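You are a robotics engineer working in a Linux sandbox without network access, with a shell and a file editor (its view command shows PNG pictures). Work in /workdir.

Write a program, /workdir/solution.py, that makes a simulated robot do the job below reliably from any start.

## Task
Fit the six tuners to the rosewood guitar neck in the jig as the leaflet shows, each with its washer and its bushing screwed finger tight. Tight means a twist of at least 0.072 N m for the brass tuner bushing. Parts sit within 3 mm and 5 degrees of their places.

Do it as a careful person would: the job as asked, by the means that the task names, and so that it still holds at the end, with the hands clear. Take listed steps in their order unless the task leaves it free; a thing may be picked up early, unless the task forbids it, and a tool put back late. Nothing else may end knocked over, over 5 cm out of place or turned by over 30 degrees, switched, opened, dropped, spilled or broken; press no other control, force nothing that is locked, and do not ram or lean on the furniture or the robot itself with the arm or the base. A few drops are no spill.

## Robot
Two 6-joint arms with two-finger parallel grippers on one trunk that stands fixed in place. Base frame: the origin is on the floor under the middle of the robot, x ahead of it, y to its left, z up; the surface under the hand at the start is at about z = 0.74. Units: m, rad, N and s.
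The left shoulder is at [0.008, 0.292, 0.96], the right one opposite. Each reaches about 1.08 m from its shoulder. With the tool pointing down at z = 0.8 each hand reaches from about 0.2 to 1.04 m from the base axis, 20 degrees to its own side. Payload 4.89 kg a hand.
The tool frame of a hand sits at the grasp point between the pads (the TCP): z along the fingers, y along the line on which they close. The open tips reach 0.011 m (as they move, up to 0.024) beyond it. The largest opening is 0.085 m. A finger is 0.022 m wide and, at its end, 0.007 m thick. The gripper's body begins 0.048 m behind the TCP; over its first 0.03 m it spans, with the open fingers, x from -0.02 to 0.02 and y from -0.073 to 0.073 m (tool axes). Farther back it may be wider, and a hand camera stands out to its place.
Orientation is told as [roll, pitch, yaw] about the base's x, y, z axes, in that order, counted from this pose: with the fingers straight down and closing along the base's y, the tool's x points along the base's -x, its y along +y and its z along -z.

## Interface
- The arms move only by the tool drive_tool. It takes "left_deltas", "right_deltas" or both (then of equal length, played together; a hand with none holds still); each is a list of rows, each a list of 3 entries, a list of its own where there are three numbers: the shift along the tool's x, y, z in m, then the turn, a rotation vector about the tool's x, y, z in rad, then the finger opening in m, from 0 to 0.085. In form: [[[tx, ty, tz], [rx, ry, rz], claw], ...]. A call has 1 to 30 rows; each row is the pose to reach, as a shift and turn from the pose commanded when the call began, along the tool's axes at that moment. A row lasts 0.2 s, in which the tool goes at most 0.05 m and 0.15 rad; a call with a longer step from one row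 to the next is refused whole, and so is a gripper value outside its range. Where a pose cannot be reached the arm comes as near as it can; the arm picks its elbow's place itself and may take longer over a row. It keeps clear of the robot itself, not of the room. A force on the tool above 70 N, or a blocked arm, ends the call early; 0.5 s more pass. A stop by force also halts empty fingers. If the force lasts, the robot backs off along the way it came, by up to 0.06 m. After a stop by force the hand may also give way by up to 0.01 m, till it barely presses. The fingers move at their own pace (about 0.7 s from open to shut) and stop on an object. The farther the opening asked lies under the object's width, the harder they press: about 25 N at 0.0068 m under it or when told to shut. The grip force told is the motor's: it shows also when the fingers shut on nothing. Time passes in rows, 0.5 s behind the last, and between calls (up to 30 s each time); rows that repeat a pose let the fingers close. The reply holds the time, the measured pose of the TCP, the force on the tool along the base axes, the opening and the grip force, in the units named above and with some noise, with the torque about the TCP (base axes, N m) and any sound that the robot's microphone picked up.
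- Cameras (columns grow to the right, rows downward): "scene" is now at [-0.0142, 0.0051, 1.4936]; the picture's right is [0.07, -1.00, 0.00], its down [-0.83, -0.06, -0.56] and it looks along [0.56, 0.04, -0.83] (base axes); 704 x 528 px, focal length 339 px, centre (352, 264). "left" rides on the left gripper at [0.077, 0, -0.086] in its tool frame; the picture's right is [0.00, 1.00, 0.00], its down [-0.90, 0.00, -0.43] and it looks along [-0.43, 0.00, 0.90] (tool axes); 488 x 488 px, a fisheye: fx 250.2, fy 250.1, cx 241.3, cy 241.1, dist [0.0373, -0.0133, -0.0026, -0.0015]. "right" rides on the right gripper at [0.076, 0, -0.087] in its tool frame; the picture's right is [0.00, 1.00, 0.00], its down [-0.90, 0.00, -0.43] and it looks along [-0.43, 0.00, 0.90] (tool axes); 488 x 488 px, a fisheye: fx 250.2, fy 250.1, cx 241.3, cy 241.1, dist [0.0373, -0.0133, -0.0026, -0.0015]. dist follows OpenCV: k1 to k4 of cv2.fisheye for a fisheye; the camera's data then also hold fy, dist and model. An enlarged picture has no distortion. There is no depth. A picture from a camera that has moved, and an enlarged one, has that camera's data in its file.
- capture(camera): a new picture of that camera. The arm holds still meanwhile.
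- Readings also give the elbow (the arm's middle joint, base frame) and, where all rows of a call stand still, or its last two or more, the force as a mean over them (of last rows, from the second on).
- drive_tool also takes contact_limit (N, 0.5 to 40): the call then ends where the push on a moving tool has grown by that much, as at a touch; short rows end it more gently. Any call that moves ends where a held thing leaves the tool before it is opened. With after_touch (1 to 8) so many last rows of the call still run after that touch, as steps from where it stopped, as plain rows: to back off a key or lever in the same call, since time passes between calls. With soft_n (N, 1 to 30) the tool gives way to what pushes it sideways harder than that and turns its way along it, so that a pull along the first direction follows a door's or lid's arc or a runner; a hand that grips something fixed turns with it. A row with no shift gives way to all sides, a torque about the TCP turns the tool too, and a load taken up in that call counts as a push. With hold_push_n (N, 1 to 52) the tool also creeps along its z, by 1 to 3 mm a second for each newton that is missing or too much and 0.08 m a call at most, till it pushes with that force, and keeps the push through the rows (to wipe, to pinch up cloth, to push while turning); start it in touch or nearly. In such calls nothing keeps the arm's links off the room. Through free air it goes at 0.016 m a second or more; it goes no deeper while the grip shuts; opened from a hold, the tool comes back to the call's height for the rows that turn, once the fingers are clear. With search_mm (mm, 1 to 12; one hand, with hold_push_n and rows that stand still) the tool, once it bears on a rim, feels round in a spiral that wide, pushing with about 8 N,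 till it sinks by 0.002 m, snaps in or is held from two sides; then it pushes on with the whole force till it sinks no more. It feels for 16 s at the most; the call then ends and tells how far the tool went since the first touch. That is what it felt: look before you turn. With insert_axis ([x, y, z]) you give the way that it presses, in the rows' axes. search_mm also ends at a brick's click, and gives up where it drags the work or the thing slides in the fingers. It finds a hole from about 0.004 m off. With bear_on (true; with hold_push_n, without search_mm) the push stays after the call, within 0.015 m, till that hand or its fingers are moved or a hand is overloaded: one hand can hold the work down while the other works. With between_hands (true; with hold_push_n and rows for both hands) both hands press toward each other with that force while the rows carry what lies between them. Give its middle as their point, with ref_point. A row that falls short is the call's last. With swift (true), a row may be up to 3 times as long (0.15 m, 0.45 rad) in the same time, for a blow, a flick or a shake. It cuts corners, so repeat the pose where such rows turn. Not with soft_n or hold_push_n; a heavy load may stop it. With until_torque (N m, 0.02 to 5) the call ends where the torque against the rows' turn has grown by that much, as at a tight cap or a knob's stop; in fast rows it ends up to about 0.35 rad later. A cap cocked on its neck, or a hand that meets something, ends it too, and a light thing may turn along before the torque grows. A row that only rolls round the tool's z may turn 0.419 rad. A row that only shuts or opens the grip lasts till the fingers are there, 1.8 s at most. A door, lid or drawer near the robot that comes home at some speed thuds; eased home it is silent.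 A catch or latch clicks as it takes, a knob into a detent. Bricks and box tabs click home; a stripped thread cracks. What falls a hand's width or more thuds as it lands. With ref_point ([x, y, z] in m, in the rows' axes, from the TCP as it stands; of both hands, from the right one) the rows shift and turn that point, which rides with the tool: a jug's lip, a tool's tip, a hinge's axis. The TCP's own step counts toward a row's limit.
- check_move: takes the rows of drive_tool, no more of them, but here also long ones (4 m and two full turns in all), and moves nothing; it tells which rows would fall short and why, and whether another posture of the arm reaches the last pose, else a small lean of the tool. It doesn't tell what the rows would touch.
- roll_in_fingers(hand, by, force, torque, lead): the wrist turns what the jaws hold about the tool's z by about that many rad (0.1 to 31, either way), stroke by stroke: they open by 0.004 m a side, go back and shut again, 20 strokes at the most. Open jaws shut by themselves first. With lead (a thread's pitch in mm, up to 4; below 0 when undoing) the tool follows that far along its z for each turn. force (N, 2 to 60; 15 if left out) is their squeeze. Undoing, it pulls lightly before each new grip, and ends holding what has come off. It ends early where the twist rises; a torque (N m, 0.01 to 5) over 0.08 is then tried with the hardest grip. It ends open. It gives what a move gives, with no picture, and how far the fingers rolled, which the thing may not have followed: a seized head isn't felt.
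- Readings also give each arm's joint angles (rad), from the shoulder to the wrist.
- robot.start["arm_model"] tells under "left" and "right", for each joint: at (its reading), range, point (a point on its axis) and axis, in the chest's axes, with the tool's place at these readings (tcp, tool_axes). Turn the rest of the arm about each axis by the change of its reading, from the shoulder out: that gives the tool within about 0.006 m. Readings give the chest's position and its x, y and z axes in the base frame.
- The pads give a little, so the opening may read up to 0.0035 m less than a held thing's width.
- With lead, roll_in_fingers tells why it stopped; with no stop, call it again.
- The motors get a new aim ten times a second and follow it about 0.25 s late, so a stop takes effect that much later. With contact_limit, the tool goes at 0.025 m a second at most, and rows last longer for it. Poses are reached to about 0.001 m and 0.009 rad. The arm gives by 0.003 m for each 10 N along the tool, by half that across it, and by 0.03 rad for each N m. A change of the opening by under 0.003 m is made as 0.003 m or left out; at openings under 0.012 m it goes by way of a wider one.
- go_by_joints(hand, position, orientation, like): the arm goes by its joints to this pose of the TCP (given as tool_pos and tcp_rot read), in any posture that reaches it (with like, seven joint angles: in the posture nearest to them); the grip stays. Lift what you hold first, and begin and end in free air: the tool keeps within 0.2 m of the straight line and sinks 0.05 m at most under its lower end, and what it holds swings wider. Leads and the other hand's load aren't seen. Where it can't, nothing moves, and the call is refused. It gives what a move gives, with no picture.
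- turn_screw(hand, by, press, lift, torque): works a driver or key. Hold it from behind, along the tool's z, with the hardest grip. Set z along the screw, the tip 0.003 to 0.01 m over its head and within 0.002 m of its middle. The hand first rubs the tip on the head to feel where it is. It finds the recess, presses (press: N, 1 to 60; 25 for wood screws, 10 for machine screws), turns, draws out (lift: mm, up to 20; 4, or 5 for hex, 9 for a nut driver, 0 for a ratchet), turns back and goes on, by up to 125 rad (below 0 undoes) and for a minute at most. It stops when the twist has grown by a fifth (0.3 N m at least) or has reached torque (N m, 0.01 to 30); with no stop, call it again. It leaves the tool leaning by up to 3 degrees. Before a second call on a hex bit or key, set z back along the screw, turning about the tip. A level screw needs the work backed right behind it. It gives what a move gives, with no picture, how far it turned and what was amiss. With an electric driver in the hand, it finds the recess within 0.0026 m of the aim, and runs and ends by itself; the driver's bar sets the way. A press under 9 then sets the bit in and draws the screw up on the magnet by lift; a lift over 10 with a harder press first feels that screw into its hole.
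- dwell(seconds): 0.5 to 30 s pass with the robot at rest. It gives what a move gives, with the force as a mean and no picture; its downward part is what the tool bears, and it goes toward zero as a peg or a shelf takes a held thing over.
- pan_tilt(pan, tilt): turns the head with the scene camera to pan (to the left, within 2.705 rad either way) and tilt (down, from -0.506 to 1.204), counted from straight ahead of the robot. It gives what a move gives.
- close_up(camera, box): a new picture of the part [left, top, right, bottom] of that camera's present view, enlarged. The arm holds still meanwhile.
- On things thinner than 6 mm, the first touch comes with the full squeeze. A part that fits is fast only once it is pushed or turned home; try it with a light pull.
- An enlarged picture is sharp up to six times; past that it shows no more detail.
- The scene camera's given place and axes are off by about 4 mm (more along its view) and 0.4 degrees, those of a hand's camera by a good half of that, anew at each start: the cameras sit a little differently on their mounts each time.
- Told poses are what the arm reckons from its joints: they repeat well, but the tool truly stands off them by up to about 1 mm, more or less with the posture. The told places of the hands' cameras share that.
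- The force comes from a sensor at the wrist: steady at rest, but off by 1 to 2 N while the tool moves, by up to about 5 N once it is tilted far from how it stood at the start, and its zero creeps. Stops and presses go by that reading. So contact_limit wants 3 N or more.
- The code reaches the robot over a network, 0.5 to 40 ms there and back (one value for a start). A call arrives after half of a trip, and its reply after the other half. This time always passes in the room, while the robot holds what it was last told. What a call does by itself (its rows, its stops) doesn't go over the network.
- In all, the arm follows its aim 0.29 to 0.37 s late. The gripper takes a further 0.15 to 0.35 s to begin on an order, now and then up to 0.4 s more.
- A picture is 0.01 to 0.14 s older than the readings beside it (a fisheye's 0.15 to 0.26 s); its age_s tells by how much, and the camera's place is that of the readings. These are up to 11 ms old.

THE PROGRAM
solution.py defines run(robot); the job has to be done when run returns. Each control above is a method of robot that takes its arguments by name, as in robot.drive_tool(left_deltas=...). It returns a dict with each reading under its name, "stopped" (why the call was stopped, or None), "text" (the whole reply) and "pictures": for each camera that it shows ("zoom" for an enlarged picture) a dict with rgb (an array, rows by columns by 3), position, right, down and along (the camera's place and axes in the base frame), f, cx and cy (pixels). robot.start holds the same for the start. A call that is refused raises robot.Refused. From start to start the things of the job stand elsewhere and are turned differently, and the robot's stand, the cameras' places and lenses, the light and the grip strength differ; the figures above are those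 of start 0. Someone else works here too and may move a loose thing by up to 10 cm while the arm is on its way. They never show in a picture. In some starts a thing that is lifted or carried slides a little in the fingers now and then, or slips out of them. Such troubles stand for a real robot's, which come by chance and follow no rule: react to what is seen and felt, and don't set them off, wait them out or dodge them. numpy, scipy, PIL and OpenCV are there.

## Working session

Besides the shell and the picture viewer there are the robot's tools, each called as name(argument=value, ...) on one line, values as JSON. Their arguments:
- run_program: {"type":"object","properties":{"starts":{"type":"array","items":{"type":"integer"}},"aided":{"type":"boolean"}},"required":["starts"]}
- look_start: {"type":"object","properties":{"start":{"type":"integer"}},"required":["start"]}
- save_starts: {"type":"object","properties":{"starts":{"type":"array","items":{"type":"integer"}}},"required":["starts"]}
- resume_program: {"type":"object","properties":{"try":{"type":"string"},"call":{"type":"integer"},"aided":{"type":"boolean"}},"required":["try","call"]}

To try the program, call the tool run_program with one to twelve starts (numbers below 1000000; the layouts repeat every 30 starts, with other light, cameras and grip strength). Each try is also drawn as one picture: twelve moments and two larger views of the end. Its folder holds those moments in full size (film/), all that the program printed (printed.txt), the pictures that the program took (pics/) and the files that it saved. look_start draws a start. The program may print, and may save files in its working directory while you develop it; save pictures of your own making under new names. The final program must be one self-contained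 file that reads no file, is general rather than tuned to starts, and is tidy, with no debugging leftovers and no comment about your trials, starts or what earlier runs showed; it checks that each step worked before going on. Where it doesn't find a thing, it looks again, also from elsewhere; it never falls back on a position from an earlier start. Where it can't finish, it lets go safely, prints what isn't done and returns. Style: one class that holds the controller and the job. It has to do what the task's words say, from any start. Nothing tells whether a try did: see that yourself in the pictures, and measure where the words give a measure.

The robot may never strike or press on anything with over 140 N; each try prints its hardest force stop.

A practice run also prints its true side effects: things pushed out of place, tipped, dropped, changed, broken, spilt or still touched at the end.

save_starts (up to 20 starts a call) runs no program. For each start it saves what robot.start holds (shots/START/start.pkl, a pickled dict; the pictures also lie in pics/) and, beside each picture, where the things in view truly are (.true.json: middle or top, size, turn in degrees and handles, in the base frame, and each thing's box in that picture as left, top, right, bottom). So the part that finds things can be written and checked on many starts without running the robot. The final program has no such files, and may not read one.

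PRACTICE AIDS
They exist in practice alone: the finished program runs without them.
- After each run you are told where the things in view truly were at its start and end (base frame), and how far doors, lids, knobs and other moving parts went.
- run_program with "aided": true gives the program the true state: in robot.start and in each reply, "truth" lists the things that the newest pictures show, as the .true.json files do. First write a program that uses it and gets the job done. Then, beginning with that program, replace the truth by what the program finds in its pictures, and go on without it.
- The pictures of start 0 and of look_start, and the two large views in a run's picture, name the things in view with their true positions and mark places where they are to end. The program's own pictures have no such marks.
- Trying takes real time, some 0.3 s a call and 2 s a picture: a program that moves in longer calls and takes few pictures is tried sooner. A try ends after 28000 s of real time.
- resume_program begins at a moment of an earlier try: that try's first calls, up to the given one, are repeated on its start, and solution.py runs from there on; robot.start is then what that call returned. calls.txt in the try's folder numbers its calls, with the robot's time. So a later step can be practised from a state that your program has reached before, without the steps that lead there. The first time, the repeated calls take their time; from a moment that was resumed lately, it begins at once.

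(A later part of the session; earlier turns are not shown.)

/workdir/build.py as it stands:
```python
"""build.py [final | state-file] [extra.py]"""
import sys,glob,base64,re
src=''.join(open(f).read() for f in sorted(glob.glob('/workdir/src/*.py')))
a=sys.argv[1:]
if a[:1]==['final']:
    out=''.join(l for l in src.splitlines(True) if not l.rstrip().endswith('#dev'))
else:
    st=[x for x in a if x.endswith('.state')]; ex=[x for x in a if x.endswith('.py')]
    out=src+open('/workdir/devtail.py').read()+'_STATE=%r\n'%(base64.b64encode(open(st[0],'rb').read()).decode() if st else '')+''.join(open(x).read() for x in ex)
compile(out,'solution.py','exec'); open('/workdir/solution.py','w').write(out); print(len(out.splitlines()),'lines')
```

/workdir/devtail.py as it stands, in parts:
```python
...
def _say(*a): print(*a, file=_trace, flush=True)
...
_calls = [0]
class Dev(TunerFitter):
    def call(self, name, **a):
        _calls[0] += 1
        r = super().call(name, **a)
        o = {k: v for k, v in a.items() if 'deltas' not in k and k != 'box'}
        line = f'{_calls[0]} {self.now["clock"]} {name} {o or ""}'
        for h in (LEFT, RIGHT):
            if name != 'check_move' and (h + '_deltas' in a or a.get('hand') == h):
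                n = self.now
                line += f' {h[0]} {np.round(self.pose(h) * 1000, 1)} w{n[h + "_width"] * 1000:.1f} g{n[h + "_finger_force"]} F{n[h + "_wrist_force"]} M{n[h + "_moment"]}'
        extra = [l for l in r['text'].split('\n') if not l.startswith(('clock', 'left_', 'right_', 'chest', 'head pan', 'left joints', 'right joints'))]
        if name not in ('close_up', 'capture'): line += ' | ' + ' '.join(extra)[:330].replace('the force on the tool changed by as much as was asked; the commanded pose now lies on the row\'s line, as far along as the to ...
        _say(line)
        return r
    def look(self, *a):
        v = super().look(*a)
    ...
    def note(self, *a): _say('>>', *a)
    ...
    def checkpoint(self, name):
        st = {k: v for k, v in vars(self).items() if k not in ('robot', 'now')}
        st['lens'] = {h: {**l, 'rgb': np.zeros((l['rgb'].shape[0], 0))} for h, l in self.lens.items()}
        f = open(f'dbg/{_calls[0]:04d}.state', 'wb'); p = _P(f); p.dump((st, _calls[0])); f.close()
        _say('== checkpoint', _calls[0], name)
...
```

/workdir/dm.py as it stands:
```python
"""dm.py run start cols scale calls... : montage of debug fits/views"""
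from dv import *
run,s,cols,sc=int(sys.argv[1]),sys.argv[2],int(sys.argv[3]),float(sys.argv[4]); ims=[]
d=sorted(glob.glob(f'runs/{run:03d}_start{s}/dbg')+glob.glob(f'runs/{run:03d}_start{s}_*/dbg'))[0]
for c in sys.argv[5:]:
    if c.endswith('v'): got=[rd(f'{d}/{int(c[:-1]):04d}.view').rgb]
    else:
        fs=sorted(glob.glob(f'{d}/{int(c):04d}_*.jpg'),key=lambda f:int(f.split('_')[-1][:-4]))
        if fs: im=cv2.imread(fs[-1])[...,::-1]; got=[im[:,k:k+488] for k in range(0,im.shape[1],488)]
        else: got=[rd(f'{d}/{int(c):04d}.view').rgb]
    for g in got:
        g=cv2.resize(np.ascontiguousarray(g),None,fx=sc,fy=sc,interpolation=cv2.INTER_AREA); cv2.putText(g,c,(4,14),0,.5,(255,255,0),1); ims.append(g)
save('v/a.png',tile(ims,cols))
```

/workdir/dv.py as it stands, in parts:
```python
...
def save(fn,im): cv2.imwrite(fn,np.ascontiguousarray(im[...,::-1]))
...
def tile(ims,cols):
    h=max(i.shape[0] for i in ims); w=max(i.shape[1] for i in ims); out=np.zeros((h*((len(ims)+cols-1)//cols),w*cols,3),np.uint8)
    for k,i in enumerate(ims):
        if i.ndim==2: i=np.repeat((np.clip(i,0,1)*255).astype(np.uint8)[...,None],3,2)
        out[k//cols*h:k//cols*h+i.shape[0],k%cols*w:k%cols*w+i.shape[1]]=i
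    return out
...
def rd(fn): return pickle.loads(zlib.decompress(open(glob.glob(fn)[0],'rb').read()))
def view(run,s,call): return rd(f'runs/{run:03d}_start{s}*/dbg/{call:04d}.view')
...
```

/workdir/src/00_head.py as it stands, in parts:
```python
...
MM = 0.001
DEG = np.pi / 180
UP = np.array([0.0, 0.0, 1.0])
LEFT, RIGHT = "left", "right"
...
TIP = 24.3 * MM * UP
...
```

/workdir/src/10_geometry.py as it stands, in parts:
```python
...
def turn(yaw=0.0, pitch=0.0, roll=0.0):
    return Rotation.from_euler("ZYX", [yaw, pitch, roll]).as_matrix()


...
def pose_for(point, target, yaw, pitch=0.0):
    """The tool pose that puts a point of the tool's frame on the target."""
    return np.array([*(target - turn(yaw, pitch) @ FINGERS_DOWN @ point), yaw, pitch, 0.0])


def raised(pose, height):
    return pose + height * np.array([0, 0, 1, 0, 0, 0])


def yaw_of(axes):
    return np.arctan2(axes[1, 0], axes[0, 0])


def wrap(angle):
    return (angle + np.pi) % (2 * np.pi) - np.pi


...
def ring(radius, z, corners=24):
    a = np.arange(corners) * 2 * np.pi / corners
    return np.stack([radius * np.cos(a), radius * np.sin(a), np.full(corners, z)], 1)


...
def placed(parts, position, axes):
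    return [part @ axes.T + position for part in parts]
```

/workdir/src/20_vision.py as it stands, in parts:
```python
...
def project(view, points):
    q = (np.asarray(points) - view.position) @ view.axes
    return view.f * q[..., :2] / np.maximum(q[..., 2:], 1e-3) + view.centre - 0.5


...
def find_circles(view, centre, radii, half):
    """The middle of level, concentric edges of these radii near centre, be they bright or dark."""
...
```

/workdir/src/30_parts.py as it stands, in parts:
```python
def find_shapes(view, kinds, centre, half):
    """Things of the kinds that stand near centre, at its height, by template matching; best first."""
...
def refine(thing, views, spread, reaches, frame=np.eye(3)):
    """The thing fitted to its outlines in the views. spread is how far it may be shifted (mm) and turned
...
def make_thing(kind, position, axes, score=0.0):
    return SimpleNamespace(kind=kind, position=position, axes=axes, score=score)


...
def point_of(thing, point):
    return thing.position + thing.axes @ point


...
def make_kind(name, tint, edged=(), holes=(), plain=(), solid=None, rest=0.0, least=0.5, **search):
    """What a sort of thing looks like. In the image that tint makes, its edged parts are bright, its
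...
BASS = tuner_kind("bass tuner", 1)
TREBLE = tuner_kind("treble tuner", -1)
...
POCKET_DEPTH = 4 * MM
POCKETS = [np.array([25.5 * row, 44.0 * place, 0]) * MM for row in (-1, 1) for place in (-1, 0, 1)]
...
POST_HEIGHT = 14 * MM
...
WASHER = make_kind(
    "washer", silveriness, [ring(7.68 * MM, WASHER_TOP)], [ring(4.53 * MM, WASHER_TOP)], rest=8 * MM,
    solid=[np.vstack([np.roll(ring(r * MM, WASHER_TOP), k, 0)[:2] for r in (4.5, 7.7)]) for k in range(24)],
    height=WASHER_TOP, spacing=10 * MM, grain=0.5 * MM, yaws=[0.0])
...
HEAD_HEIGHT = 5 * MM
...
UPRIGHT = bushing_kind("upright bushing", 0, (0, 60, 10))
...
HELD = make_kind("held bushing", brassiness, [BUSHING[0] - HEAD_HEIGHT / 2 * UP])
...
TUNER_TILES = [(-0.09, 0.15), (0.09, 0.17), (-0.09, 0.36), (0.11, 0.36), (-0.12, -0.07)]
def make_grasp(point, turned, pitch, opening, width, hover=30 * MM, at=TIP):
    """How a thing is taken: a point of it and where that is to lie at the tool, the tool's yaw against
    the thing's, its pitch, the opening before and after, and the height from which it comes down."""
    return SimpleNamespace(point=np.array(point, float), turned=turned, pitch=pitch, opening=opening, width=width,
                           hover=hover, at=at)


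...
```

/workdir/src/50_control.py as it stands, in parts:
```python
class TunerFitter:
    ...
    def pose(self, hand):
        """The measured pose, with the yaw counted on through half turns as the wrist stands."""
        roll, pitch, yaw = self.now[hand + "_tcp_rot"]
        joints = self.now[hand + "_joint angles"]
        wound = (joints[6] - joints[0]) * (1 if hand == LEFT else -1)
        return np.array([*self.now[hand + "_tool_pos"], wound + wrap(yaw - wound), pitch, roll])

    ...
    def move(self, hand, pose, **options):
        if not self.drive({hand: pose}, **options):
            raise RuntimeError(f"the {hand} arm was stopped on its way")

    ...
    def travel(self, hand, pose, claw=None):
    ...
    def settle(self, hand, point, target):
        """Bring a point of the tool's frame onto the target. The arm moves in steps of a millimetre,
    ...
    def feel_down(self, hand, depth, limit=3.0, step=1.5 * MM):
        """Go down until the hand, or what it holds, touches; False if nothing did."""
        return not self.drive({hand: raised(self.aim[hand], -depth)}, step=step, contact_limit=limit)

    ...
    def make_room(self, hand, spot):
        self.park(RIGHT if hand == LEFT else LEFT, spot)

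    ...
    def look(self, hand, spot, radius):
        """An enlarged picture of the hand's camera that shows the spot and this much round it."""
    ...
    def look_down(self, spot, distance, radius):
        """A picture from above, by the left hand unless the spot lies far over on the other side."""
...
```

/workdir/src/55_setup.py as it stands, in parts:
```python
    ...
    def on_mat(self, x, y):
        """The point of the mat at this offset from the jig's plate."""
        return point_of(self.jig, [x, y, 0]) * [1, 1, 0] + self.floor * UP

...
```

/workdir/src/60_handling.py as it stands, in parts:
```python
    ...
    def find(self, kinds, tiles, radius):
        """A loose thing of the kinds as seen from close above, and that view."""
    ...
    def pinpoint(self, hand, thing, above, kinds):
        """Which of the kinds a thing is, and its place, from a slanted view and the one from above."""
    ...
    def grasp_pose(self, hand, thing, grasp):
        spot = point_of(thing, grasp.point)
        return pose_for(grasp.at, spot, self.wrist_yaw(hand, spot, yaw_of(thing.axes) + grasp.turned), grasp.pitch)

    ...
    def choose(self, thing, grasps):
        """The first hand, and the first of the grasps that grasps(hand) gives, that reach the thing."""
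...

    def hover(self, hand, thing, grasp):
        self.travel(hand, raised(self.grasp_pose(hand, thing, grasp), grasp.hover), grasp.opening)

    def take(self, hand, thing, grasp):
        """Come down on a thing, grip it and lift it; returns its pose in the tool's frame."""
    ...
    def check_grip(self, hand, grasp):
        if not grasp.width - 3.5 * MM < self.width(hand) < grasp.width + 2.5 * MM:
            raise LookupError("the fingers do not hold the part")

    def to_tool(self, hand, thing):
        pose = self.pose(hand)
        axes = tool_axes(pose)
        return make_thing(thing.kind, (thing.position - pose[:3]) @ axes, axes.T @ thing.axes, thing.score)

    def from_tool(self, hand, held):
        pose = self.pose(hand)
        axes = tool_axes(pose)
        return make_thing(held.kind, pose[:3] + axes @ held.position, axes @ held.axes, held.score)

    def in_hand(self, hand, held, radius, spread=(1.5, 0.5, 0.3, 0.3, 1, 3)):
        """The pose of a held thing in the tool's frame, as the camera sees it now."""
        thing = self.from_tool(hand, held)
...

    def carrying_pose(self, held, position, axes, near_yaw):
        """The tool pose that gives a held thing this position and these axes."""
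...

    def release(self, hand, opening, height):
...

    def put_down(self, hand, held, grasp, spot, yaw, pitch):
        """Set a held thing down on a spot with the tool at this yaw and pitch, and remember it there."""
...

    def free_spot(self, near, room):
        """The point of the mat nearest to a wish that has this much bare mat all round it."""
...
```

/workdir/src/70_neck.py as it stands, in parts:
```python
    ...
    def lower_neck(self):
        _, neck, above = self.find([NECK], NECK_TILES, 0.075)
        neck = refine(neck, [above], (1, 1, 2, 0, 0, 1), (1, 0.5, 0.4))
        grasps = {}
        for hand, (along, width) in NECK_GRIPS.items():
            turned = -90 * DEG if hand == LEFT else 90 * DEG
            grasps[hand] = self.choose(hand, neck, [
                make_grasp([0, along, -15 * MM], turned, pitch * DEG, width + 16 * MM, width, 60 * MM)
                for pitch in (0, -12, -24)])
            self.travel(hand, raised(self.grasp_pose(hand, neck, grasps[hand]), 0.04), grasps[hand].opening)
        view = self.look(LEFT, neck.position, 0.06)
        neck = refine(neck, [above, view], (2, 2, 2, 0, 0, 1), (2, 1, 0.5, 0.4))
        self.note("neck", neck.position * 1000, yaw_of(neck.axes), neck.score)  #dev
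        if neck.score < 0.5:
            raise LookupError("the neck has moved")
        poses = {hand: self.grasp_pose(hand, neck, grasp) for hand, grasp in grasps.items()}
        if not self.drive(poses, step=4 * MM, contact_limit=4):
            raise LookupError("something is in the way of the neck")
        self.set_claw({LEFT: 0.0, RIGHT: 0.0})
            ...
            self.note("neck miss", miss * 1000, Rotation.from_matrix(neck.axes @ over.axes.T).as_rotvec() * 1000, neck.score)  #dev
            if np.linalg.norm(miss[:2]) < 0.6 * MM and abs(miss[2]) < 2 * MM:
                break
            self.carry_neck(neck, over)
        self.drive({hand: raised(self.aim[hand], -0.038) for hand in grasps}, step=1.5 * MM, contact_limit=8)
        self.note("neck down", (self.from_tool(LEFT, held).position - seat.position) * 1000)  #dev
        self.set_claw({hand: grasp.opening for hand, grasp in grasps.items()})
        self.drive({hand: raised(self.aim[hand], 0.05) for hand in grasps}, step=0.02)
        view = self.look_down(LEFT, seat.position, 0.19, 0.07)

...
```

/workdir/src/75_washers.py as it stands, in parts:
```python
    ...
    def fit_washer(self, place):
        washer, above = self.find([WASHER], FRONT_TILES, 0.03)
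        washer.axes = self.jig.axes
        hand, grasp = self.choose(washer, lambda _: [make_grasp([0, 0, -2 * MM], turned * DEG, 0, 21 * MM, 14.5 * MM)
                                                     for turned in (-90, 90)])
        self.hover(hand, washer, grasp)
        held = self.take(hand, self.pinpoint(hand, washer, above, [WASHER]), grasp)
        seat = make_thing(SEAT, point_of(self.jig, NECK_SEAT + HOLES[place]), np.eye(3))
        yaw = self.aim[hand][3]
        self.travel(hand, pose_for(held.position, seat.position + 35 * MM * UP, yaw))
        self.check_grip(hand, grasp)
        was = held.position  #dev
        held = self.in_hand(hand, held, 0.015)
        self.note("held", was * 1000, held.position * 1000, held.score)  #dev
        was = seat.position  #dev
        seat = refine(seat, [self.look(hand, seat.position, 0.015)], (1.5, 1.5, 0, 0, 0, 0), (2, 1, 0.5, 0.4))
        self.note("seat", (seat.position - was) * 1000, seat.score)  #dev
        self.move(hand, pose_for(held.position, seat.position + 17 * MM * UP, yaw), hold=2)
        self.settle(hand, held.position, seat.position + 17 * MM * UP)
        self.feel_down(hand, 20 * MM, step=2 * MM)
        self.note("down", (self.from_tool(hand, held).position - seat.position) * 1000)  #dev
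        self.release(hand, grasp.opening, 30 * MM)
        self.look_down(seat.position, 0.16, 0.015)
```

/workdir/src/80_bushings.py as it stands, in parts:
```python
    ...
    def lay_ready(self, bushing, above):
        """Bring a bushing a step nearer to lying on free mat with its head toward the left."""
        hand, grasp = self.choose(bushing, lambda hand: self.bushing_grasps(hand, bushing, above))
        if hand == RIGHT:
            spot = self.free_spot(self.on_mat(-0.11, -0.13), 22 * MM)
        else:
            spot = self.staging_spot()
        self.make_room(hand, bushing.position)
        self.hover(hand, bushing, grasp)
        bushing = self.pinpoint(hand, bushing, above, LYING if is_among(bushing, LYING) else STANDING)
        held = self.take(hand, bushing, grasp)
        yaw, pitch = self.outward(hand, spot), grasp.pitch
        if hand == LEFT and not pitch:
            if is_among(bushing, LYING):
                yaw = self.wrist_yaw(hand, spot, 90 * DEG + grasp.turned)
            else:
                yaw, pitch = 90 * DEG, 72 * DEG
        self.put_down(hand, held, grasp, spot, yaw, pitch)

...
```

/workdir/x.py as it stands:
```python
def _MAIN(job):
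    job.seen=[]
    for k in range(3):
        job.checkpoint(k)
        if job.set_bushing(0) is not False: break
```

```bash
cd /workdir && cat > src/65_tuners.py <<'E'

    # ------------------------------------------------------------ the tuners

    def tuner_grasps(self, hand, tuner):
        """By the body, to set it in; failing that by the post with the hand leaning, to bring it nearer."""
        turned = 0.0 if tuner.kind is BASS else np.pi
        outward = self.outward(hand, tuner.position) - yaw_of(tuner.axes)
        by_body = make_grasp([0, 0, 5.5 * MM], turned, 0, 26 * MM, 19.5 * MM, 40 * MM)
        by_post = [make_grasp(tuner.kind.foot + 22 * MM * UP, outward + yaw * DEG, pitch * DEG, 20 * MM, 6 * MM)
                   for pitch in (20, 32, 40) for yaw in (0, 25, -25)]
        return [by_body] * (hand == LEFT) + by_post

    def fit_tuner(self, place):
        kind, turned = (BASS, 0.0) if POCKETS[place][0] < 0 else (TREBLE, np.pi)
        tuner, above = self.find([kind], TUNER_TILES, 0.05)
        hand, grasp = self.choose(tuner, lambda hand: self.tuner_grasps(hand, tuner))
        spot = self.free_spot(self.on_mat(0, 0.13), 45 * MM) if grasp.pitch else None
        self.hover(hand, tuner, grasp)
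        held = self.take(hand, self.pinpoint(hand, tuner, above, [kind]), grasp)
        if grasp.pitch:
            self.put_down(hand, held, grasp, spot, self.outward(hand, spot), grasp.pitch)
            return False
        rim, axes = point_of(self.jig, POCKETS[place]), self.jig.axes @ turn(turned)
        self.travel(LEFT, self.carrying_pose(held, rim + 12 * MM * UP, axes, 0.0))
        self.check_grip(LEFT, grasp)
        held = self.in_hand(LEFT, held, 0.03)
        self.note("held", held.position * 1000, held.score)  #dev
        self.move(LEFT, self.carrying_pose(held, rim + 2 * MM * UP, axes, 0.0), hold=2)
        self.settle(LEFT, held.position, rim + 2 * MM * UP)
        self.feel_down(LEFT, POCKET_DEPTH + 4 * MM)
        self.note("depth", (self.from_tool(LEFT, held).position - rim) * 1000)  #dev
        self.release(LEFT, grasp.opening, 45 * MM)
        views = [self.look(LEFT, rim + 5 * MM * UP, 0.035), self.look_down(rim, 0.19, 0.04)]
        tuner = refine(make_thing(kind, rim - POCKET_DEPTH * UP, axes), views, (2, 2, 2, 0, 0, 4), (4, 3, 2, 1, 0.5))
        miss = tuner.position - rim + POCKET_DEPTH * UP
        self.note("seated", miss * 1000, wrap(yaw_of(tuner.axes) - yaw_of(axes)) / DEG, tuner.score)  #dev
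        if abs(miss).max() > 1.6 * MM or tuner.score < 0.4:
            self.seen.insert(0, tuner)
            raise LookupError(f"the {kind.name} does not sit in its pocket")
E
python3 - <<'E'
import os; os.chdir('/workdir')
def sub(p,a,b):
    s=open(p).read(); assert a in s,(p,a); open(p,'w').write(s.replace(a,b))
sub('src/70_neck.py','_, neck, above = self.find','neck, above = self.find')
sub('src/70_neck.py','''            grasps[hand] = self.choose(hand, neck, [
                make_grasp([0, along, -15 * MM], turned, pitch * DEG, width + 16 * MM, width, 60 * MM)
                for pitch in (0, -12, -24)])
            self.travel(hand, raised(self.grasp_pose(hand, neck, grasps[hand]), 0.04), grasps[hand].opening)
''','''            grasps[hand] = make_grasp([0, along, -15 * MM], turned, 0, width + 16 * MM, width, 45 * MM)
            self.hover(hand, neck, grasps[hand])
''')
sub('src/70_neck.py','self.look_down(LEFT, seat','self.look_down(seat')
sub('src/60_handling.py','''    def hover(self, hand, thing, grasp):
''','''    def hover(self, hand, thing, grasp):
        self.make_room(hand, thing.position)
''')
sub('src/70_neck.py','self.hover(hand, neck, grasps[hand])','self.travel(hand, raised(self.grasp_pose(hand, neck, grasps[hand]), 45 * MM), grasps[hand].opening)')
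sub('src/80_bushings.py','        self.make_room(hand, bushing.position)\n','')
E
cat > lint.py <<'E'
"""Static check of the final build: duplicate methods, unknown names/methods, argument counts, unused things."""
import ast,builtins,glob,sys
src=''.join(open(f).read() for f in sorted(glob.glob('/workdir/src/*.py')))
if 'dev' not in sys.argv: src=''.join(l for l in src.splitlines(True) if not l.rstrip().endswith('#dev'))
t=ast.parse(src); cls=[n for n in t.body if isinstance(n,ast.ClassDef)][0]
M={};F={}
for D,b in ((M,cls.body),(F,t.body)):
    for n in b:
        if isinstance(n,ast.FunctionDef):
            if n.name in D: print('duplicate',n.name)
            D[n.name]=n
stores={n.id for n in ast.walk(t) if isinstance(n,ast.Name) and isinstance(n.ctx,ast.Store)}
G={n.id for s in t.body if isinstance(s,ast.Assign) for n in ast.walk(s) if isinstance(n,ast.Name) and isinstance(n.ctx,ast.Store)}|set(F)|{cls.name}|{(a.asname or a.name) for s in t.body if isinstance(s,(ast.Import,ast.ImportFrom)) for a in s.names}
loads={n.id for n in ast.walk(t) if isinstance(n,ast.Name) and isinstance(n.ctx,ast.Load)}
attrs={n.attr for n in ast.walk(t) if isinstance(n,ast.Attribute) and isinstance(n.ctx,ast.Load)}
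sets={n.attr for n in ast.walk(t) if isinstance(n,ast.Attribute) and isinstance(n.ctx,ast.Store)}
for f in [*M.values(),*F.values()]:
    loc={n.id for n in ast.walk(f) if isinstance(n,ast.Name) and isinstance(n.ctx,ast.Store)}
    args={n.arg for n in ast.walk(f) if isinstance(n,ast.arg)}|{n.name for n in ast.walk(f) if isinstance(n,(ast.FunctionDef,ast.ExceptHandler))}
    used={n.id for n in ast.walk(f) if isinstance(n,ast.Name) and isinstance(n.ctx,ast.Load)}
    for u in used-loc-args-G-set(dir(builtins)): print('unknown',u,'in',f.name)
    for u in (loc|{a.arg for a in f.args.args})-used-{'_','self'}: print('unused',u,'in',f.name)
for n in ast.walk(t):
    if isinstance(n,ast.Attribute) and isinstance(n.value,ast.Name) and n.value.id=='self' and n.attr not in M and n.attr not in sets and n.attr not in('note','keep','checkpoint'): print('no attr',n.attr,n.lineno)
    if isinstance(n,ast.Call) and not any(isinstance(a,ast.Starred) for a in n.args):
        d=None
        if isinstance(n.func,ast.Attribute) and isinstance(n.func.value,ast.Name) and n.func.value.id=='self' and n.func.attr in M: d=M[n.func.attr];k=1
        elif isinstance(n.func,ast.Name) and n.func.id in F: d=F[n.func.id];k=0
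        if d:
            a=d.args; hi=len(a.args)-k; lo=hi-len(a.defaults); names=[x.arg for x in a.args]; c=len(n.args)+sum(w.arg in names for w in n.keywords)
            if c<lo or (c>hi and not a.vararg) or (not a.kwarg and any(w.arg and w.arg not in names for w in n.keywords)): print('bad call',d.name,n.lineno)
print('unused:',sorted((G-loads-{'run'})|(set(M)-attrs-{'__init__'})))
print('long:',[i+1 for i,l in enumerate(src.splitlines()) if len(l)>120 and not l.endswith('#dev')])
E
python3 lint.py dev; python3 build.py runs/016_start0/dbg/0291.state x.py
```

```text
unused: ['heading', 'on_plane', 'set_bushing']
long: [716, 947]
1203 lines
```

resume_program(try="016_start0", call=291, aided=true)

```text
start 0: the program ran to its end; ended at 472 s after 51 calls; force stops 0; side effects: tuner bushing is still touched; picture: runs/019_start0/film.png
truly, at the start (base frame, m): rosewood guitar neck middle [0.614, -0.071, 0.783], turned -90.0 degrees; bass side tuner middle [0.599, 0.339, 0.768], turned -39.0 degrees; tuner washer middle [0.394, -0.05, 0.758], turned -90.0 degrees; bass side tuner middle [0.4, 0.371, 0.768], turned -179.0 degrees; tuner washer middle [0.394, -0.094, 0.758], turned -90.0 degrees; bass side tuner middle [0.408, 0.252, 0.768], turned 21.0 degrees; tuner washer middle [0.394, -0.138, 0.758], turned -90.0 degrees; treble side tuner middle [0.346, 0.239, 0.768], turned -103.0 degrees; tuner washer middle [0.394, -0.182, 0.758], turned -90.0 degrees; treble side tuner middle [0.346, 0.345, 0.768], turned 105.0 degrees; tuner washer middle [0.394, -0.226, 0.758], turned -90.0 degrees; treble side tuner middle [0.347, 0.396, 0.768], turned -92.0 degrees; tuner washer middle [0.394, -0.27, 0.758], turned -90.0 degrees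; brass tuner bushing middle [0.394, 0.18, 0.755], turned 171.0 degrees; brass tuner bushing middle [0.421, -0.08, 0.755], turned 1.0 degrees; brass tuner bushing middle [0.372, 0.068, 0.755], turned -153.0 degrees
truly, at the end (base frame, m): rosewood guitar neck middle [0.487, -0.071, 0.792], turned -90.0 degrees; bass side tuner middle [0.45, 0.196, 0.792], turned -90.0 degrees; tuner washer middle [0.462, 0.111, 0.799], turned -91.0 degrees; bass side tuner middle [0.45, 0.151, 0.792], turned -89.0 degrees; tuner washer middle [0.462, 0.155, 0.799], turned -91.0 degrees; bass side tuner middle [0.45, 0.108, 0.792], turned -91.0 degrees; tuner washer middle [0.394, -0.138, 0.758], turned -90.0 degrees; treble side tuner middle [0.523, 0.152, 0.792], turned -89.0 degrees; tuner washer middle [0.394, -0.182, 0.758], turned -90.0 degrees; treble side tuner middle [0.523, 0.108, 0.792], turned -89.0 degrees; tuner washer middle [0.394, -0.226, 0.758], turned -90.0 degrees; treble side tuner middle [0.523, 0.196, 0.792], turned -89.0 degrees; tuner washer middle [0.394, -0.27, 0.758], turned -90.0 degrees; brass tuner bushing middle [0.394, 0.18, 0.755], turned 171.0 degrees; brass tuner bushing middle [0.462, 0.082, 0.832], turned 89.0 degrees; brass tuner bushing middle [0.372, 0.068, 0.755], turned -154.0 degrees
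```

```bash
cd /workdir && cat > tr.sh <<'E'
#!/bin/bash
# tr.sh run start from to : compact trace
f=$(ls -d runs/$(printf %03d $1)_start$2 runs/$(printf %03d $1)_start$2_* 2>/dev/null | head -1)/trace.txt
awk -v a=$3 -v b=$4 '/^[0-9]+ [0-9.]+ /{n=$1} n>=a&&n<=b' $f | grep -v 'check_move  | every' | sed -E 's/ drive_tool//; s/ +/ /g; s/np\.float64\(([^)]*)\)/\1/g; s/\{.camera.: .(left|right).\}/\1/; s/\{.contact_limit.: ([0-9.]+)\}/CL\1/; s/stopped in row [0-9]+ \((left|right) hand\): //; s/\| $//' | cut -c1-${5:-200}
E
chmod +x tr.sh; ./tr.sh 19 0 292 400 | grep -E '>>|CL|close_up|w1[0-4]\.' | cut -c1-230; python3 dm.py 19 0 3 0.9 $(ls runs/019_start0/dbg/*.view | tail -6 | sed 's/.*\/0*//; s/.view//')
```

```text
295 400.6 close_up left
>> seen [('tilted bushing', [0.416, -0.08, 0.749], 0.81), ('tilted bushing', [0.357, -0.272, 0.749], 0.73), ('bushing', [0.429, -0.079, 0.749], 0.31)]
298 403.2 close_up left
>> grasps left [(0.0, 0, 0, 0), (0.0, 180, 0, 0), (0.7, 0, 0, -5), (0.7, 180, 0, 5)]
302 407.0 close_up left
306 414.4 close_up left
>> fits [('bushing', -0.4, 0.88), ('tilted bushing', -1.3, 0.65)]
308 417.7 CL3.0 l [ 417.1 -80.6 774.7 -3105. 0. 3. ] w20.4 g0.1 F[-0.1, 0.1, 1.0] M[0.0, -0.01, 0.02] 
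309 419.0 l [ 417.1 -80.6 774.7 -3105. 0. 3. ] w13.7 g25.1 F[0.1, 0.2, 0.8] M[-0.02, 0.02, 0.02] 
310 420.2 l [ 417.1 -80.6 774.7 -3105. 0. 3. ] w13.7 g25.0 F[0.2, 0.1, 1.0] M[0.0, 0.03, 0.03] 
311 421.7 l [ 417. -80.8 804.4 -3105. 0. 3. ] w13.7 g24.3 F[-0.3, 0.1, 0.4] M[0.02, -0.03, -0.01] 
312 422.8 l [ 416.7 -80.4 859.4 -3105. 0. 3. ] w13.7 g24.4 F[-0.1, -0.3, 0.3] M[0.06, -0.03, -0.01] 
313 427.4 l [ 458.6 144.5 859.3 -358. 0. 0. ] w13.7 g25.3 F[0.4, -0.3, 0.2] M[0.07, 0.06, 0.0] 
314 430.9 l [ 487.3 302.3 859.1 1569. 2. 1. ] w13.7 g24.7 F[0.1, -0.3, 0.6] M[0.05, 0.0, -0.01] 
315 432.6 l [ 487. 302.4 786.3 1567. 0. 2. ] w13.7 g24.9 F[0.1, -0.4, 0.7] M[0.08, -0.02, 0.0] 
316 434.9 CL3.0 l [ 487.3 302.3 773.9 1567. 0. 2. ] w13.7 g25.4 F[-0.1, -0.4, 1.3] M[0.05, -0.01, -0.01] | TOUCH
323 443.9 close_up left
326 446.9 close_up left
>> fits [('bushing', 0.0, 0.85), ('tilted bushing', -0.3, 0.59)]
330 454.0 close_up left
332 457.2 CL3.0 l [ 488.4 312. 774.9 -1611. -787. 0. ] w18.8 g0.0 F[0.7, -1.4, 1.6] M[0.28, 0.07, -0.07] 
333 458.5 l [ 488.4 312. 774.9 -1611. -787. 0. ] w14.0 g24.7 F[0.6, -1.6, 1.7] M[0.32, 0.06, -0.06] 
334 459.7 l [ 488.3 312. 774.9 -1611. -787. 0. ] w14.0 g24.5 F[0.9, -1.6, 1.8] M[0.32, 0.09, -0.09] 
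335 461.2 l [ 488.5 312.4 804.8 -1611. -787. 0. ] w14.0 g24.7 F[0.9, -1.7, 1.7] M[0.33, 0.08, -0.08] 
336 461.2 close_up left
>> pose [ 0.4615 0.101 0.846 1.5706 0.7838 -0.0005] [ 0.0077 -0. 0.0202] [[ 0.7082 -0.0003 0.706 ]
337 462.3 l [ 487.7 312.1 864.7 -1611. -786. 0. ] w14.0 g25.0 F[1.0, -1.9, 1.6] M[0.33, 0.11, -0.13] 
338 467.0 l [472.6 187.6 861.2 256. 135. 0. ] w14.0 g25.0 F[-0.3, -0.2, 0.3] M[0.04, -0.05, 0.01] 
339 470.5 l [ 461.8 100.6 859.3 1569. 785. -2. ] w14.0 g25.0 F[1.3, -1.9, 2.2] M[0.41, 0.14, -0.13] 
340 472.0 l [ 462.1 100.8 845.6 1571. 785. -2. ] w14.0 g24.7 F[0.7, -2.2, 2.6] M[0.46, 0.1, -0.05] 
341 472.0 close_up left
>> top [-0.65 0. 0. ]
342 472.0 close_up left
```

View /workdir/v/a.png

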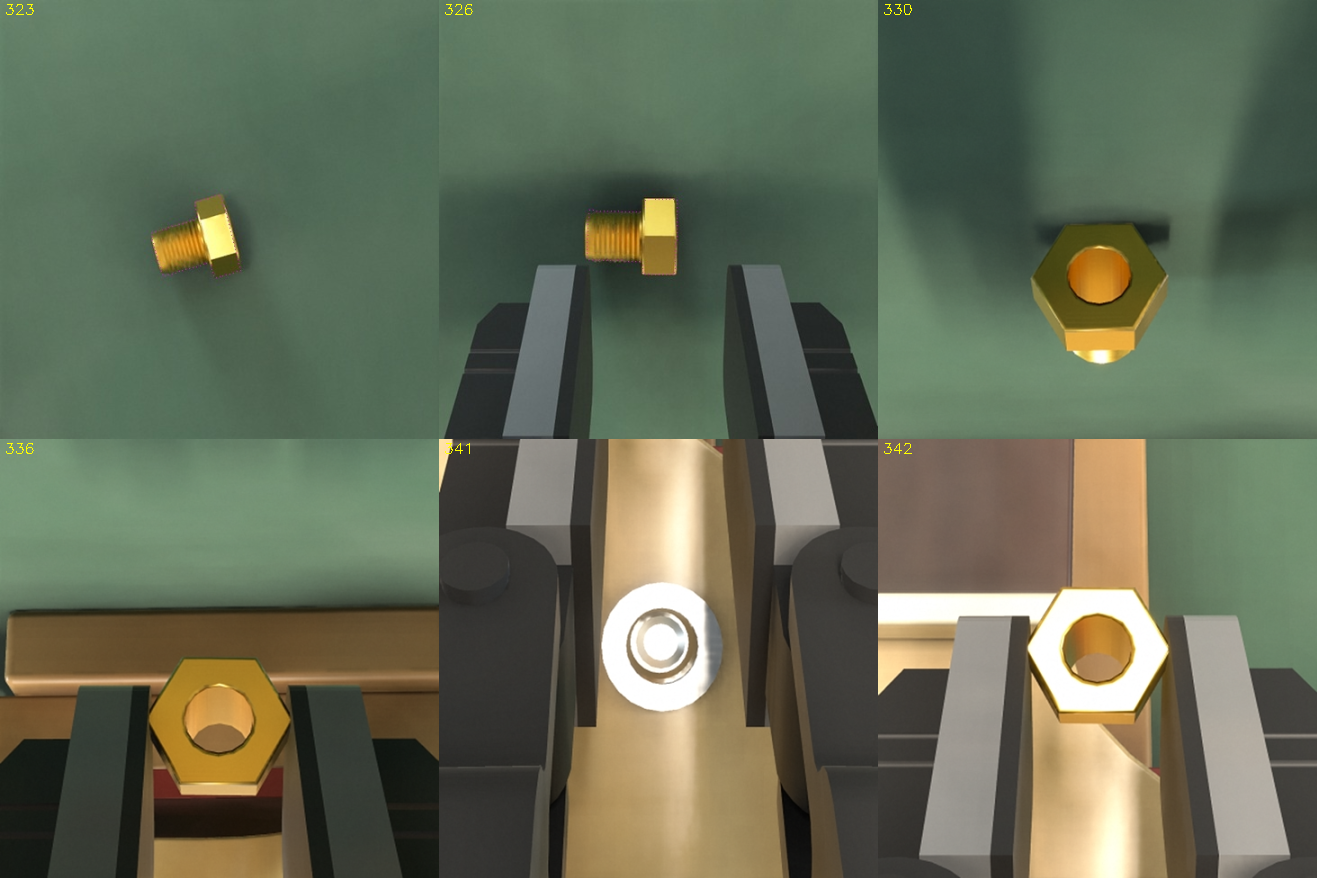

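```bash
cd /workdir && cat > t.py <<'E'
from dv import *
hp,ha,top=rd('runs/019_start0/dbg/held.pkl'); v=view(19,0,342); P,A=v.tool
c=P+A@hp; ax=A@ha; print(c*1000,ax[:,2])
ims=[]
for r in (3.3,3.45,3.6):
    n=find_circles(v,c+ax[:,2]*2.5*MM,[r*MM],2.5*MM); f=find_circles(v,n-14.2*MM*UP,[r*MM],1.2*MM); print(r,(n-c)*1000,(f-n)*1000)
    im=v.rgb.copy()
    for cc in (n,f):
        for u in project(v,ring(r*MM,0,60)+cc).round().astype(int): im[u[1],u[0]]=(255,0,255)
    ims.append(cv2.resize(im[150:330,155:335],None,fx=2,fy=2))
v=view(19,0,341); im=v.rgb.copy()
for r in (2.2,3):
    for u in project(v,ring(r*MM,0,40)+top).round().astype(int): im[u[1],u[0]]=(255,0,255)
ims.append(cv2.resize(im[135:315,155:335],None,fx=2,fy=2)); save('v/a.png',tile(ims,4))
E
python3 t.py
```

```text
[462.1444  81.091  836.7785] [-0.001   0.0012  1.    ]
3.3 [-0.1026  0.453   2.5   ] [ -0.15   0.2  -14.2 ]
3.45 [-0.0526  0.503   2.5   ] [  0.95   0.8  -14.2 ]
3.6 [0.0474 0.603  2.5   ] [  1.2   -0.65 -14.2 ]
```

View /workdir/v/a.png

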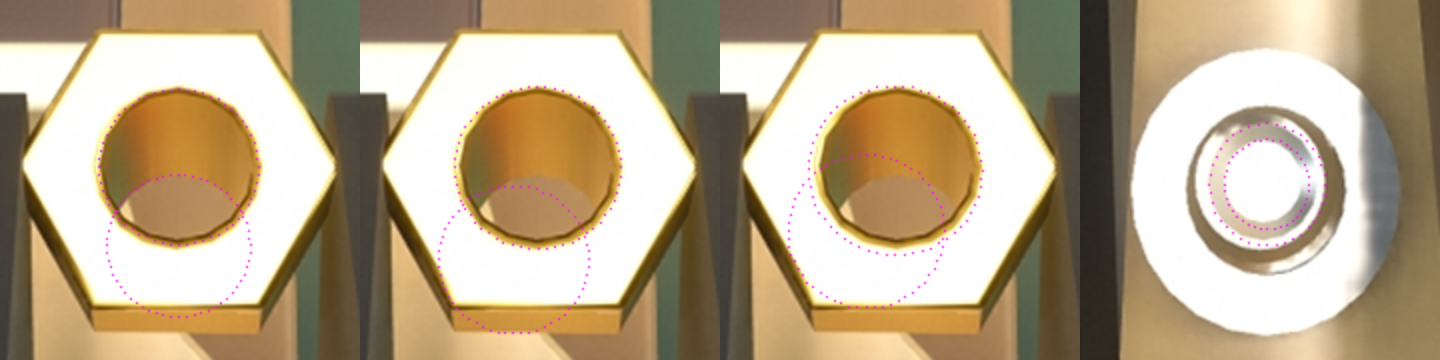

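```bash
cd /workdir && cat > x.py <<'E'
def _MAIN(job):
    self=job; held,top,grasp,upright=job.stash
    oc=job.call
    def call(name,**a):
        r=oc(name,**a)
        if name=='close_up' and r.get('truth'): _say('T',[(t['centre'],t['yaw'],t['tilt'],t['foot_top_z']) for t in r['truth'] if ('bushing' in t['name'] or 'washer' in t['name']) and t['centre'][2]>.78])
        if name=='roll_in_fingers': _say(r['text'][:900])
        return r
    job.call=call
    face=point_of(self.from_tool(LEFT,held),HEAD_HEIGHT/2*UP)
    bore=find_circles(self.look(LEFT,face,0.012),face,[3.2*MM,3.45*MM],3*MM)
    self.note('bore',(bore-face)*1000)
    end=self.to_tool(LEFT,make_thing(HELD,bore-14*MM*UP,upright))
    self.move(LEFT,self.carrying_pose(end,top+2*MM*UP,upright,90*DEG),hold=2)
    self.settle(LEFT,end.position,top+2*MM*UP)
    self.feel_down(LEFT,12*MM)
    self.note('end',(self.from_tool(LEFT,end).position-top)*1000)
    self.release(LEFT,19*MM,30*MM)
    seat=top-POST_HEIGHT*UP
    views=[]
    for yaw in (-60,60):
        self.travel(LEFT,pose_for(TIP,top+15*MM*UP,yaw*DEG),22*MM); views.append(self.look(LEFT,top,0.015))
    self.stash=(top,views); self.checkpoint('on')
E
python3 build.py runs/019_start0/dbg/0342.state x.py
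```

```text
1221 lines
```

resume_program(try="019_start0", call=342, aided=true)

```text
start 0: the program crashed; ended at 494 s after 13 calls; force stops 0; side effects: none; picture: runs/020_start0/film.png
truly, at the start (base frame, m): rosewood guitar neck middle [0.614, -0.071, 0.783], turned -90.0 degrees; bass side tuner middle [0.599, 0.339, 0.768], turned -39.0 degrees; tuner washer middle [0.394, -0.05, 0.758], turned -90.0 degrees; bass side tuner middle [0.4, 0.371, 0.768], turned -179.0 degrees; tuner washer middle [0.394, -0.094, 0.758], turned -90.0 degrees; bass side tuner middle [0.408, 0.252, 0.768], turned 21.0 degrees; tuner washer middle [0.394, -0.138, 0.758], turned -90.0 degrees; treble side tuner middle [0.346, 0.239, 0.768], turned -103.0 degrees; tuner washer middle [0.394, -0.182, 0.758], turned -90.0 degrees; treble side tuner middle [0.346, 0.345, 0.768], turned 105.0 degrees; tuner washer middle [0.394, -0.226, 0.758], turned -90.0 degrees; treble side tuner middle [0.347, 0.396, 0.768], turned -92.0 degrees; tuner washer middle [0.394, -0.27, 0.758], turned -90.0 degrees; brass tuner bushing middle [0.394, 0.18, 0.755], turned 171.0 degrees; brass tuner bushing middle [0.421, -0.08, 0.755], turned 1.0 degrees; brass tuner bushing middle [0.372, 0.068, 0.755], turned -153.0 degrees
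truly, at the end (base frame, m): rosewood guitar neck middle [0.487, -0.071, 0.792], turned -90.0 degrees; bass side tuner middle [0.45, 0.196, 0.792], turned -90.0 degrees; tuner washer middle [0.462, 0.111, 0.799], turned -90.0 degrees; bass side tuner middle [0.45, 0.151, 0.792], turned -89.0 degrees; tuner washer middle [0.462, 0.155, 0.799], turned -90.0 degrees; bass side tuner middle [0.45, 0.108, 0.792], turned -91.0 degrees; tuner washer middle [0.394, -0.138, 0.758], turned -90.0 degrees; treble side tuner middle [0.523, 0.152, 0.792], turned -89.0 degrees; tuner washer middle [0.394, -0.182, 0.758], turned -90.0 degrees; treble side tuner middle [0.523, 0.108, 0.792], turned -89.0 degrees; tuner washer middle [0.394, -0.226, 0.758], turned -90.0 degrees; treble side tuner middle [0.523, 0.196, 0.792], turned -89.0 degrees; tuner washer middle [0.394, -0.27, 0.758], turned -90.0 degrees; brass tuner bushing middle [0.394, 0.18, 0.755], turned 171.0 degrees; brass tuner bushing middle [0.463, 0.111, 0.806], turned 90.0 degrees; brass tuner bushing middle [0.372, 0.068, 0.755], turned -154.0 degrees
Traceback (most recent call last):
  File "solution.py", line 1195, in run
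    try: _MAIN(job)
         ~~~~~^^^^^
  File "solution.py", line 1221, in _MAIN
    self.stash=(top,views); self.checkpoint('on')
                            ~~~~~~~~~~~~~~~^^^^^^
  File "solution.py", line 1181, in checkpoint
    f = open(f'dbg/{_calls[0]:04d}.state', 'wb'); p = _P(f); p.dump((st, _calls[0])); f.close()
                                                             ~~~~~~^^^^^^^^^^^^^^^^^
AttributeError: Can't get local object '_MAIN.<locals>.call'
```

```bash
cd /workdir && ./tr.sh 20 0 343 400 220 | grep -v '^ *\(File\|try\|self\|~\|f =\|Trace\|Attr\)' ; python3 - <<'E'
s=open('/workdir/devtail.py').read()
s=s.replace("        _say(line)\n","""        _say(line)
        if name == 'close_up' and r.get('truth'): _say('T', [(t['name'][-7:], t['centre'], t['yaw'], t['tilt'], t['foot_top_z']) for t in r['truth'] if ('bushing' in t['name'] or 'washer' in t['name']) and t['centre'][2] > .78])
""").replace("[:330]","[:430]")
open('/workdir/devtail.py','w').write(s)
E
python3 dm.py 20 0 2 1 $(ls runs/020_start0/dbg/*.view | tail -2 | sed 's/.*\/0*//; s/.view//')
```

```text
343 472.1 close_up left
T [([0.462, 0.111, 0.799], -91.0, 0, [0.798, 0.799]), ([0.462, 0.155, 0.799], -91.0, 0, [0.798, 0.799]), ([0.462, 0.082, 0.832], 89.0, 1, [0.825, 0.839])]
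>> bore [-0.1 0.5 0. ]
344 473.6 l [ 462.5 129.6 834.7 1571. 785. -2. ] w14.0 g24.9 F[1.0, -2.4, 2.6] M[0.5, 0.13, -0.11] 
345 474.9 l [ 463.3 130.5 834.2 1580. 805. 10. ] w14.0 g25.2 F[1.4, -2.1, 2.3] M[0.43, 0.13, -0.13] 
346 476.1 l [ 462.2 130.6 834.5 1562. 803. -12. ] w14.0 g24.9 F[1.4, -1.7, 2.0] M[0.36, 0.14, -0.14] 
347 479.0 CL3.0 l [ 462.3 130.9 822.8 1564. 803. -12. ] w14.0 g25.0 F[1.3, -2.1, 3.3] M[0.46, 0.14, -0.11] | TOUCH
>> end [ 0.0654 0.3975 -9.372 ]
348 480.8 l [ 462.3 130.9 822.8 1564. 803. -12. ] w18.8 g0.0 F[1.3, -1.8, 2.7] M[0.4, 0.16, -0.13] 
349 482.0 l [ 462.3 130.9 822.8 1564. 803. -12. ] w18.8 g0.0 F[1.6, -1.6, 2.4] M[0.37, 0.19, -0.16] 
350 483.1 l [ 461.9 130.8 852.6 1564. 803. -12. ] w18.8 g0.0 F[1.5, -1.9, 2.5] M[0.43, 0.16, -0.16] 
351 487.8 l [ 462.3 114.7 852. -524. 163. -2. ] w22.1 g0.1 F[-0.4, -0.2, 0.5] M[0.05, -0.07, -0.02] 
352 490.0 l [ 463. 110.6 851.9 -1049. 0. -4. ] w22.1 g0.1 F[-0.1, -0.4, 0.9] M[0.07, 0.01, -0.02] 
353 490.0 close_up left
T [([0.462, 0.111, 0.799], -90.0, 0, [0.798, 0.799]), ([0.462, 0.155, 0.799], -90.0, 0, [0.798, 0.799]), ([0.463, 0.111, 0.806], 90.0, 5, [0.798, 0.814])]
354 494.3 l [ 462.8 110.5 851.9 1047. 2. -2. ] w22.1 g0.0 F[0.3, -0.1, 0.1] M[0.03, 0.05, 0.01] 
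355 494.3 close_up left
T [([0.462, 0.111, 0.799], -90.0, 0, [0.798, 0.799]), ([0.462, 0.155, 0.799], -90.0, 0, [0.798, 0.799]), ([0.463, 0.111, 0.806], 90.0, 5, [0.798, 0.814])]
```

View /workdir/v/a.png

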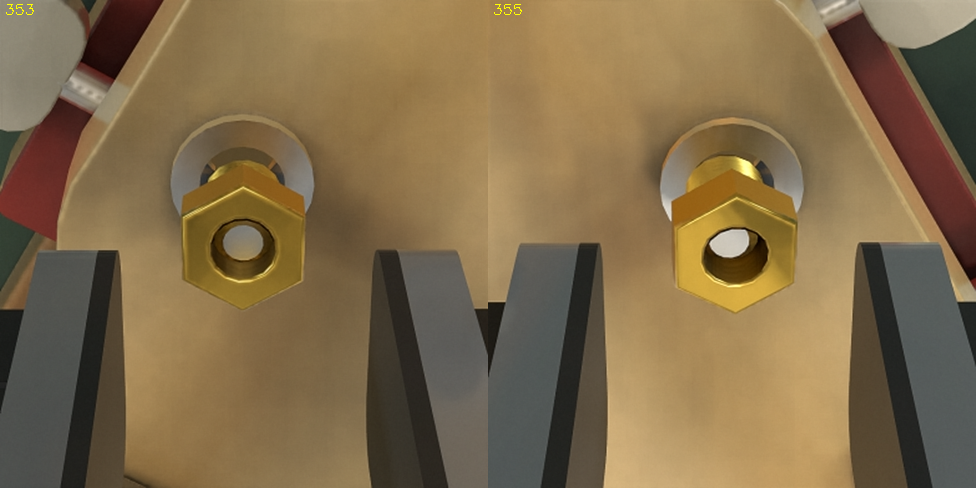

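```bash
cd /workdir && cat > t.py <<'E'
from dv import *
hp,ha,top=rd('runs/019_start0/dbg/held.pkl'); vs=[view(20,0,c) for c in (353,355)]
seat=top-14*MM*UP; print(top*1000)
g=find_shapes(vs[0],[UPRIGHT],seat,0.006); print([(t.position*1000,t.score) for t in g])
t=refine(make_thing(UPRIGHT,seat,g[0].axes),vs,(1,1,3,4,4,10),(3,2,1,.5,.4)); print((t.position-seat)*1000,t.axes[:,2],t.score)
W=make_kind('w',silveriness,WASHER.edged,plain=placed(UPRIGHT.solid,t.position-seat,t.axes))
w=refine(make_thing(W,seat,np.eye(3)),vs,(1,1,0,0,0,0),(2,1,.5,.4)); print((w.position-seat)*1000,w.score)
E
python3 t.py
cat > x.py <<'E'
def _MAIN(job):
    self=job; held,top,grasp,upright=job.stash
    top=rd_top; seat=top-POST_HEIGHT*UP
    job.aim[LEFT]=job.pose(LEFT); job.claw[LEFT]=22*MM; _calls[0]=355
    self.move(LEFT,pose_for(TIP,top+15*MM*UP,0.0))
    self.move(LEFT,pose_for(TIP,seat+12*MM*UP,0.0),hold=2)
    self.settle(LEFT,TIP,seat+12*MM*UP)
    self.checkpoint('at')
    for k in range(3):
        self.call('roll_in_fingers',hand=LEFT,by=12,force=15,torque=0.1,lead=0.75)
        self.look(LEFT,top,0.015)
    self.checkpoint('rolled')
E
python3 - <<'E'
import os; os.chdir('/workdir')
from dv import *
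open('x.py','a').write('rd_top=np.array(%r)\n'%rd('runs/019_start0/dbg/held.pkl')[2].tolist())
E
python3 build.py runs/019_start0/dbg/0342.state x.py
```

```text
[462.3189 110.9333 812.2   ]
[(array([463.3189, 109.9333, 798.2   ]), np.float64(0.8279078006744385))]
[ 0.6066 -0.1542  1.0151] [-0.0484  0.0429  0.9979] 0.9204545454545454
[ 0.0365  0.2933 -0.    ] 0.6545454545454545
1212 lines
```

resume_program(try="020_start0", call=355, aided=true)

```text
start 0: the program ran to its end; ended at 525 s after 9 calls; force stops 0; side effects: head tuner is still touched; picture: runs/021_start0/film.png
truly, at the start (base frame, m): rosewood guitar neck middle [0.614, -0.071, 0.783], turned -90.0 degrees; bass side tuner middle [0.599, 0.339, 0.768], turned -39.0 degrees; tuner washer middle [0.394, -0.05, 0.758], turned -90.0 degrees; bass side tuner middle [0.4, 0.371, 0.768], turned -179.0 degrees; tuner washer middle [0.394, -0.094, 0.758], turned -90.0 degrees; bass side tuner middle [0.408, 0.252, 0.768], turned 21.0 degrees; tuner washer middle [0.394, -0.138, 0.758], turned -90.0 degrees; treble side tuner middle [0.346, 0.239, 0.768], turned -103.0 degrees; tuner washer middle [0.394, -0.182, 0.758], turned -90.0 degrees; treble side tuner middle [0.346, 0.345, 0.768], turned 105.0 degrees; tuner washer middle [0.394, -0.226, 0.758], turned -90.0 degrees; treble side tuner middle [0.347, 0.396, 0.768], turned -92.0 degrees; tuner washer middle [0.394, -0.27, 0.758], turned -90.0 degrees; brass tuner bushing middle [0.394, 0.18, 0.755], turned 171.0 degrees; brass tuner bushing middle [0.421, -0.08, 0.755], turned 1.0 degrees; brass tuner bushing middle [0.372, 0.068, 0.755], turned -153.0 degrees
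truly, at the end (base frame, m): rosewood guitar neck middle [0.486, -0.071, 0.792], turned -90.0 degrees; bass side tuner middle [0.45, 0.195, 0.792], turned -90.0 degrees; tuner washer middle [0.463, 0.11, 0.799], turned -92.0 degrees; bass side tuner middle [0.45, 0.151, 0.792], turned -89.0 degrees; tuner washer middle [0.462, 0.155, 0.799], turned -90.0 degrees; bass side tuner middle [0.45, 0.107, 0.792], turned -90.0 degrees; tuner washer middle [0.394, -0.138, 0.758], turned -90.0 degrees; treble side tuner middle [0.523, 0.152, 0.792], turned -89.0 degrees; tuner washer middle [0.394, -0.182, 0.758], turned -90.0 degrees; treble side tuner middle [0.523, 0.108, 0.792], turned -89.0 degrees; tuner washer middle [0.394, -0.226, 0.758], turned -90.0 degrees; treble side tuner middle [0.523, 0.196, 0.792], turned -89.0 degrees; tuner washer middle [0.394, -0.27, 0.758], turned -90.0 degrees; brass tuner bushing middle [0.394, 0.18, 0.755], turned 171.0 degrees; brass tuner bushing middle [0.463, 0.111, 0.801], turned -81.0 degrees; brass tuner bushing middle [0.372, 0.068, 0.755], turned -154.0 degrees
```

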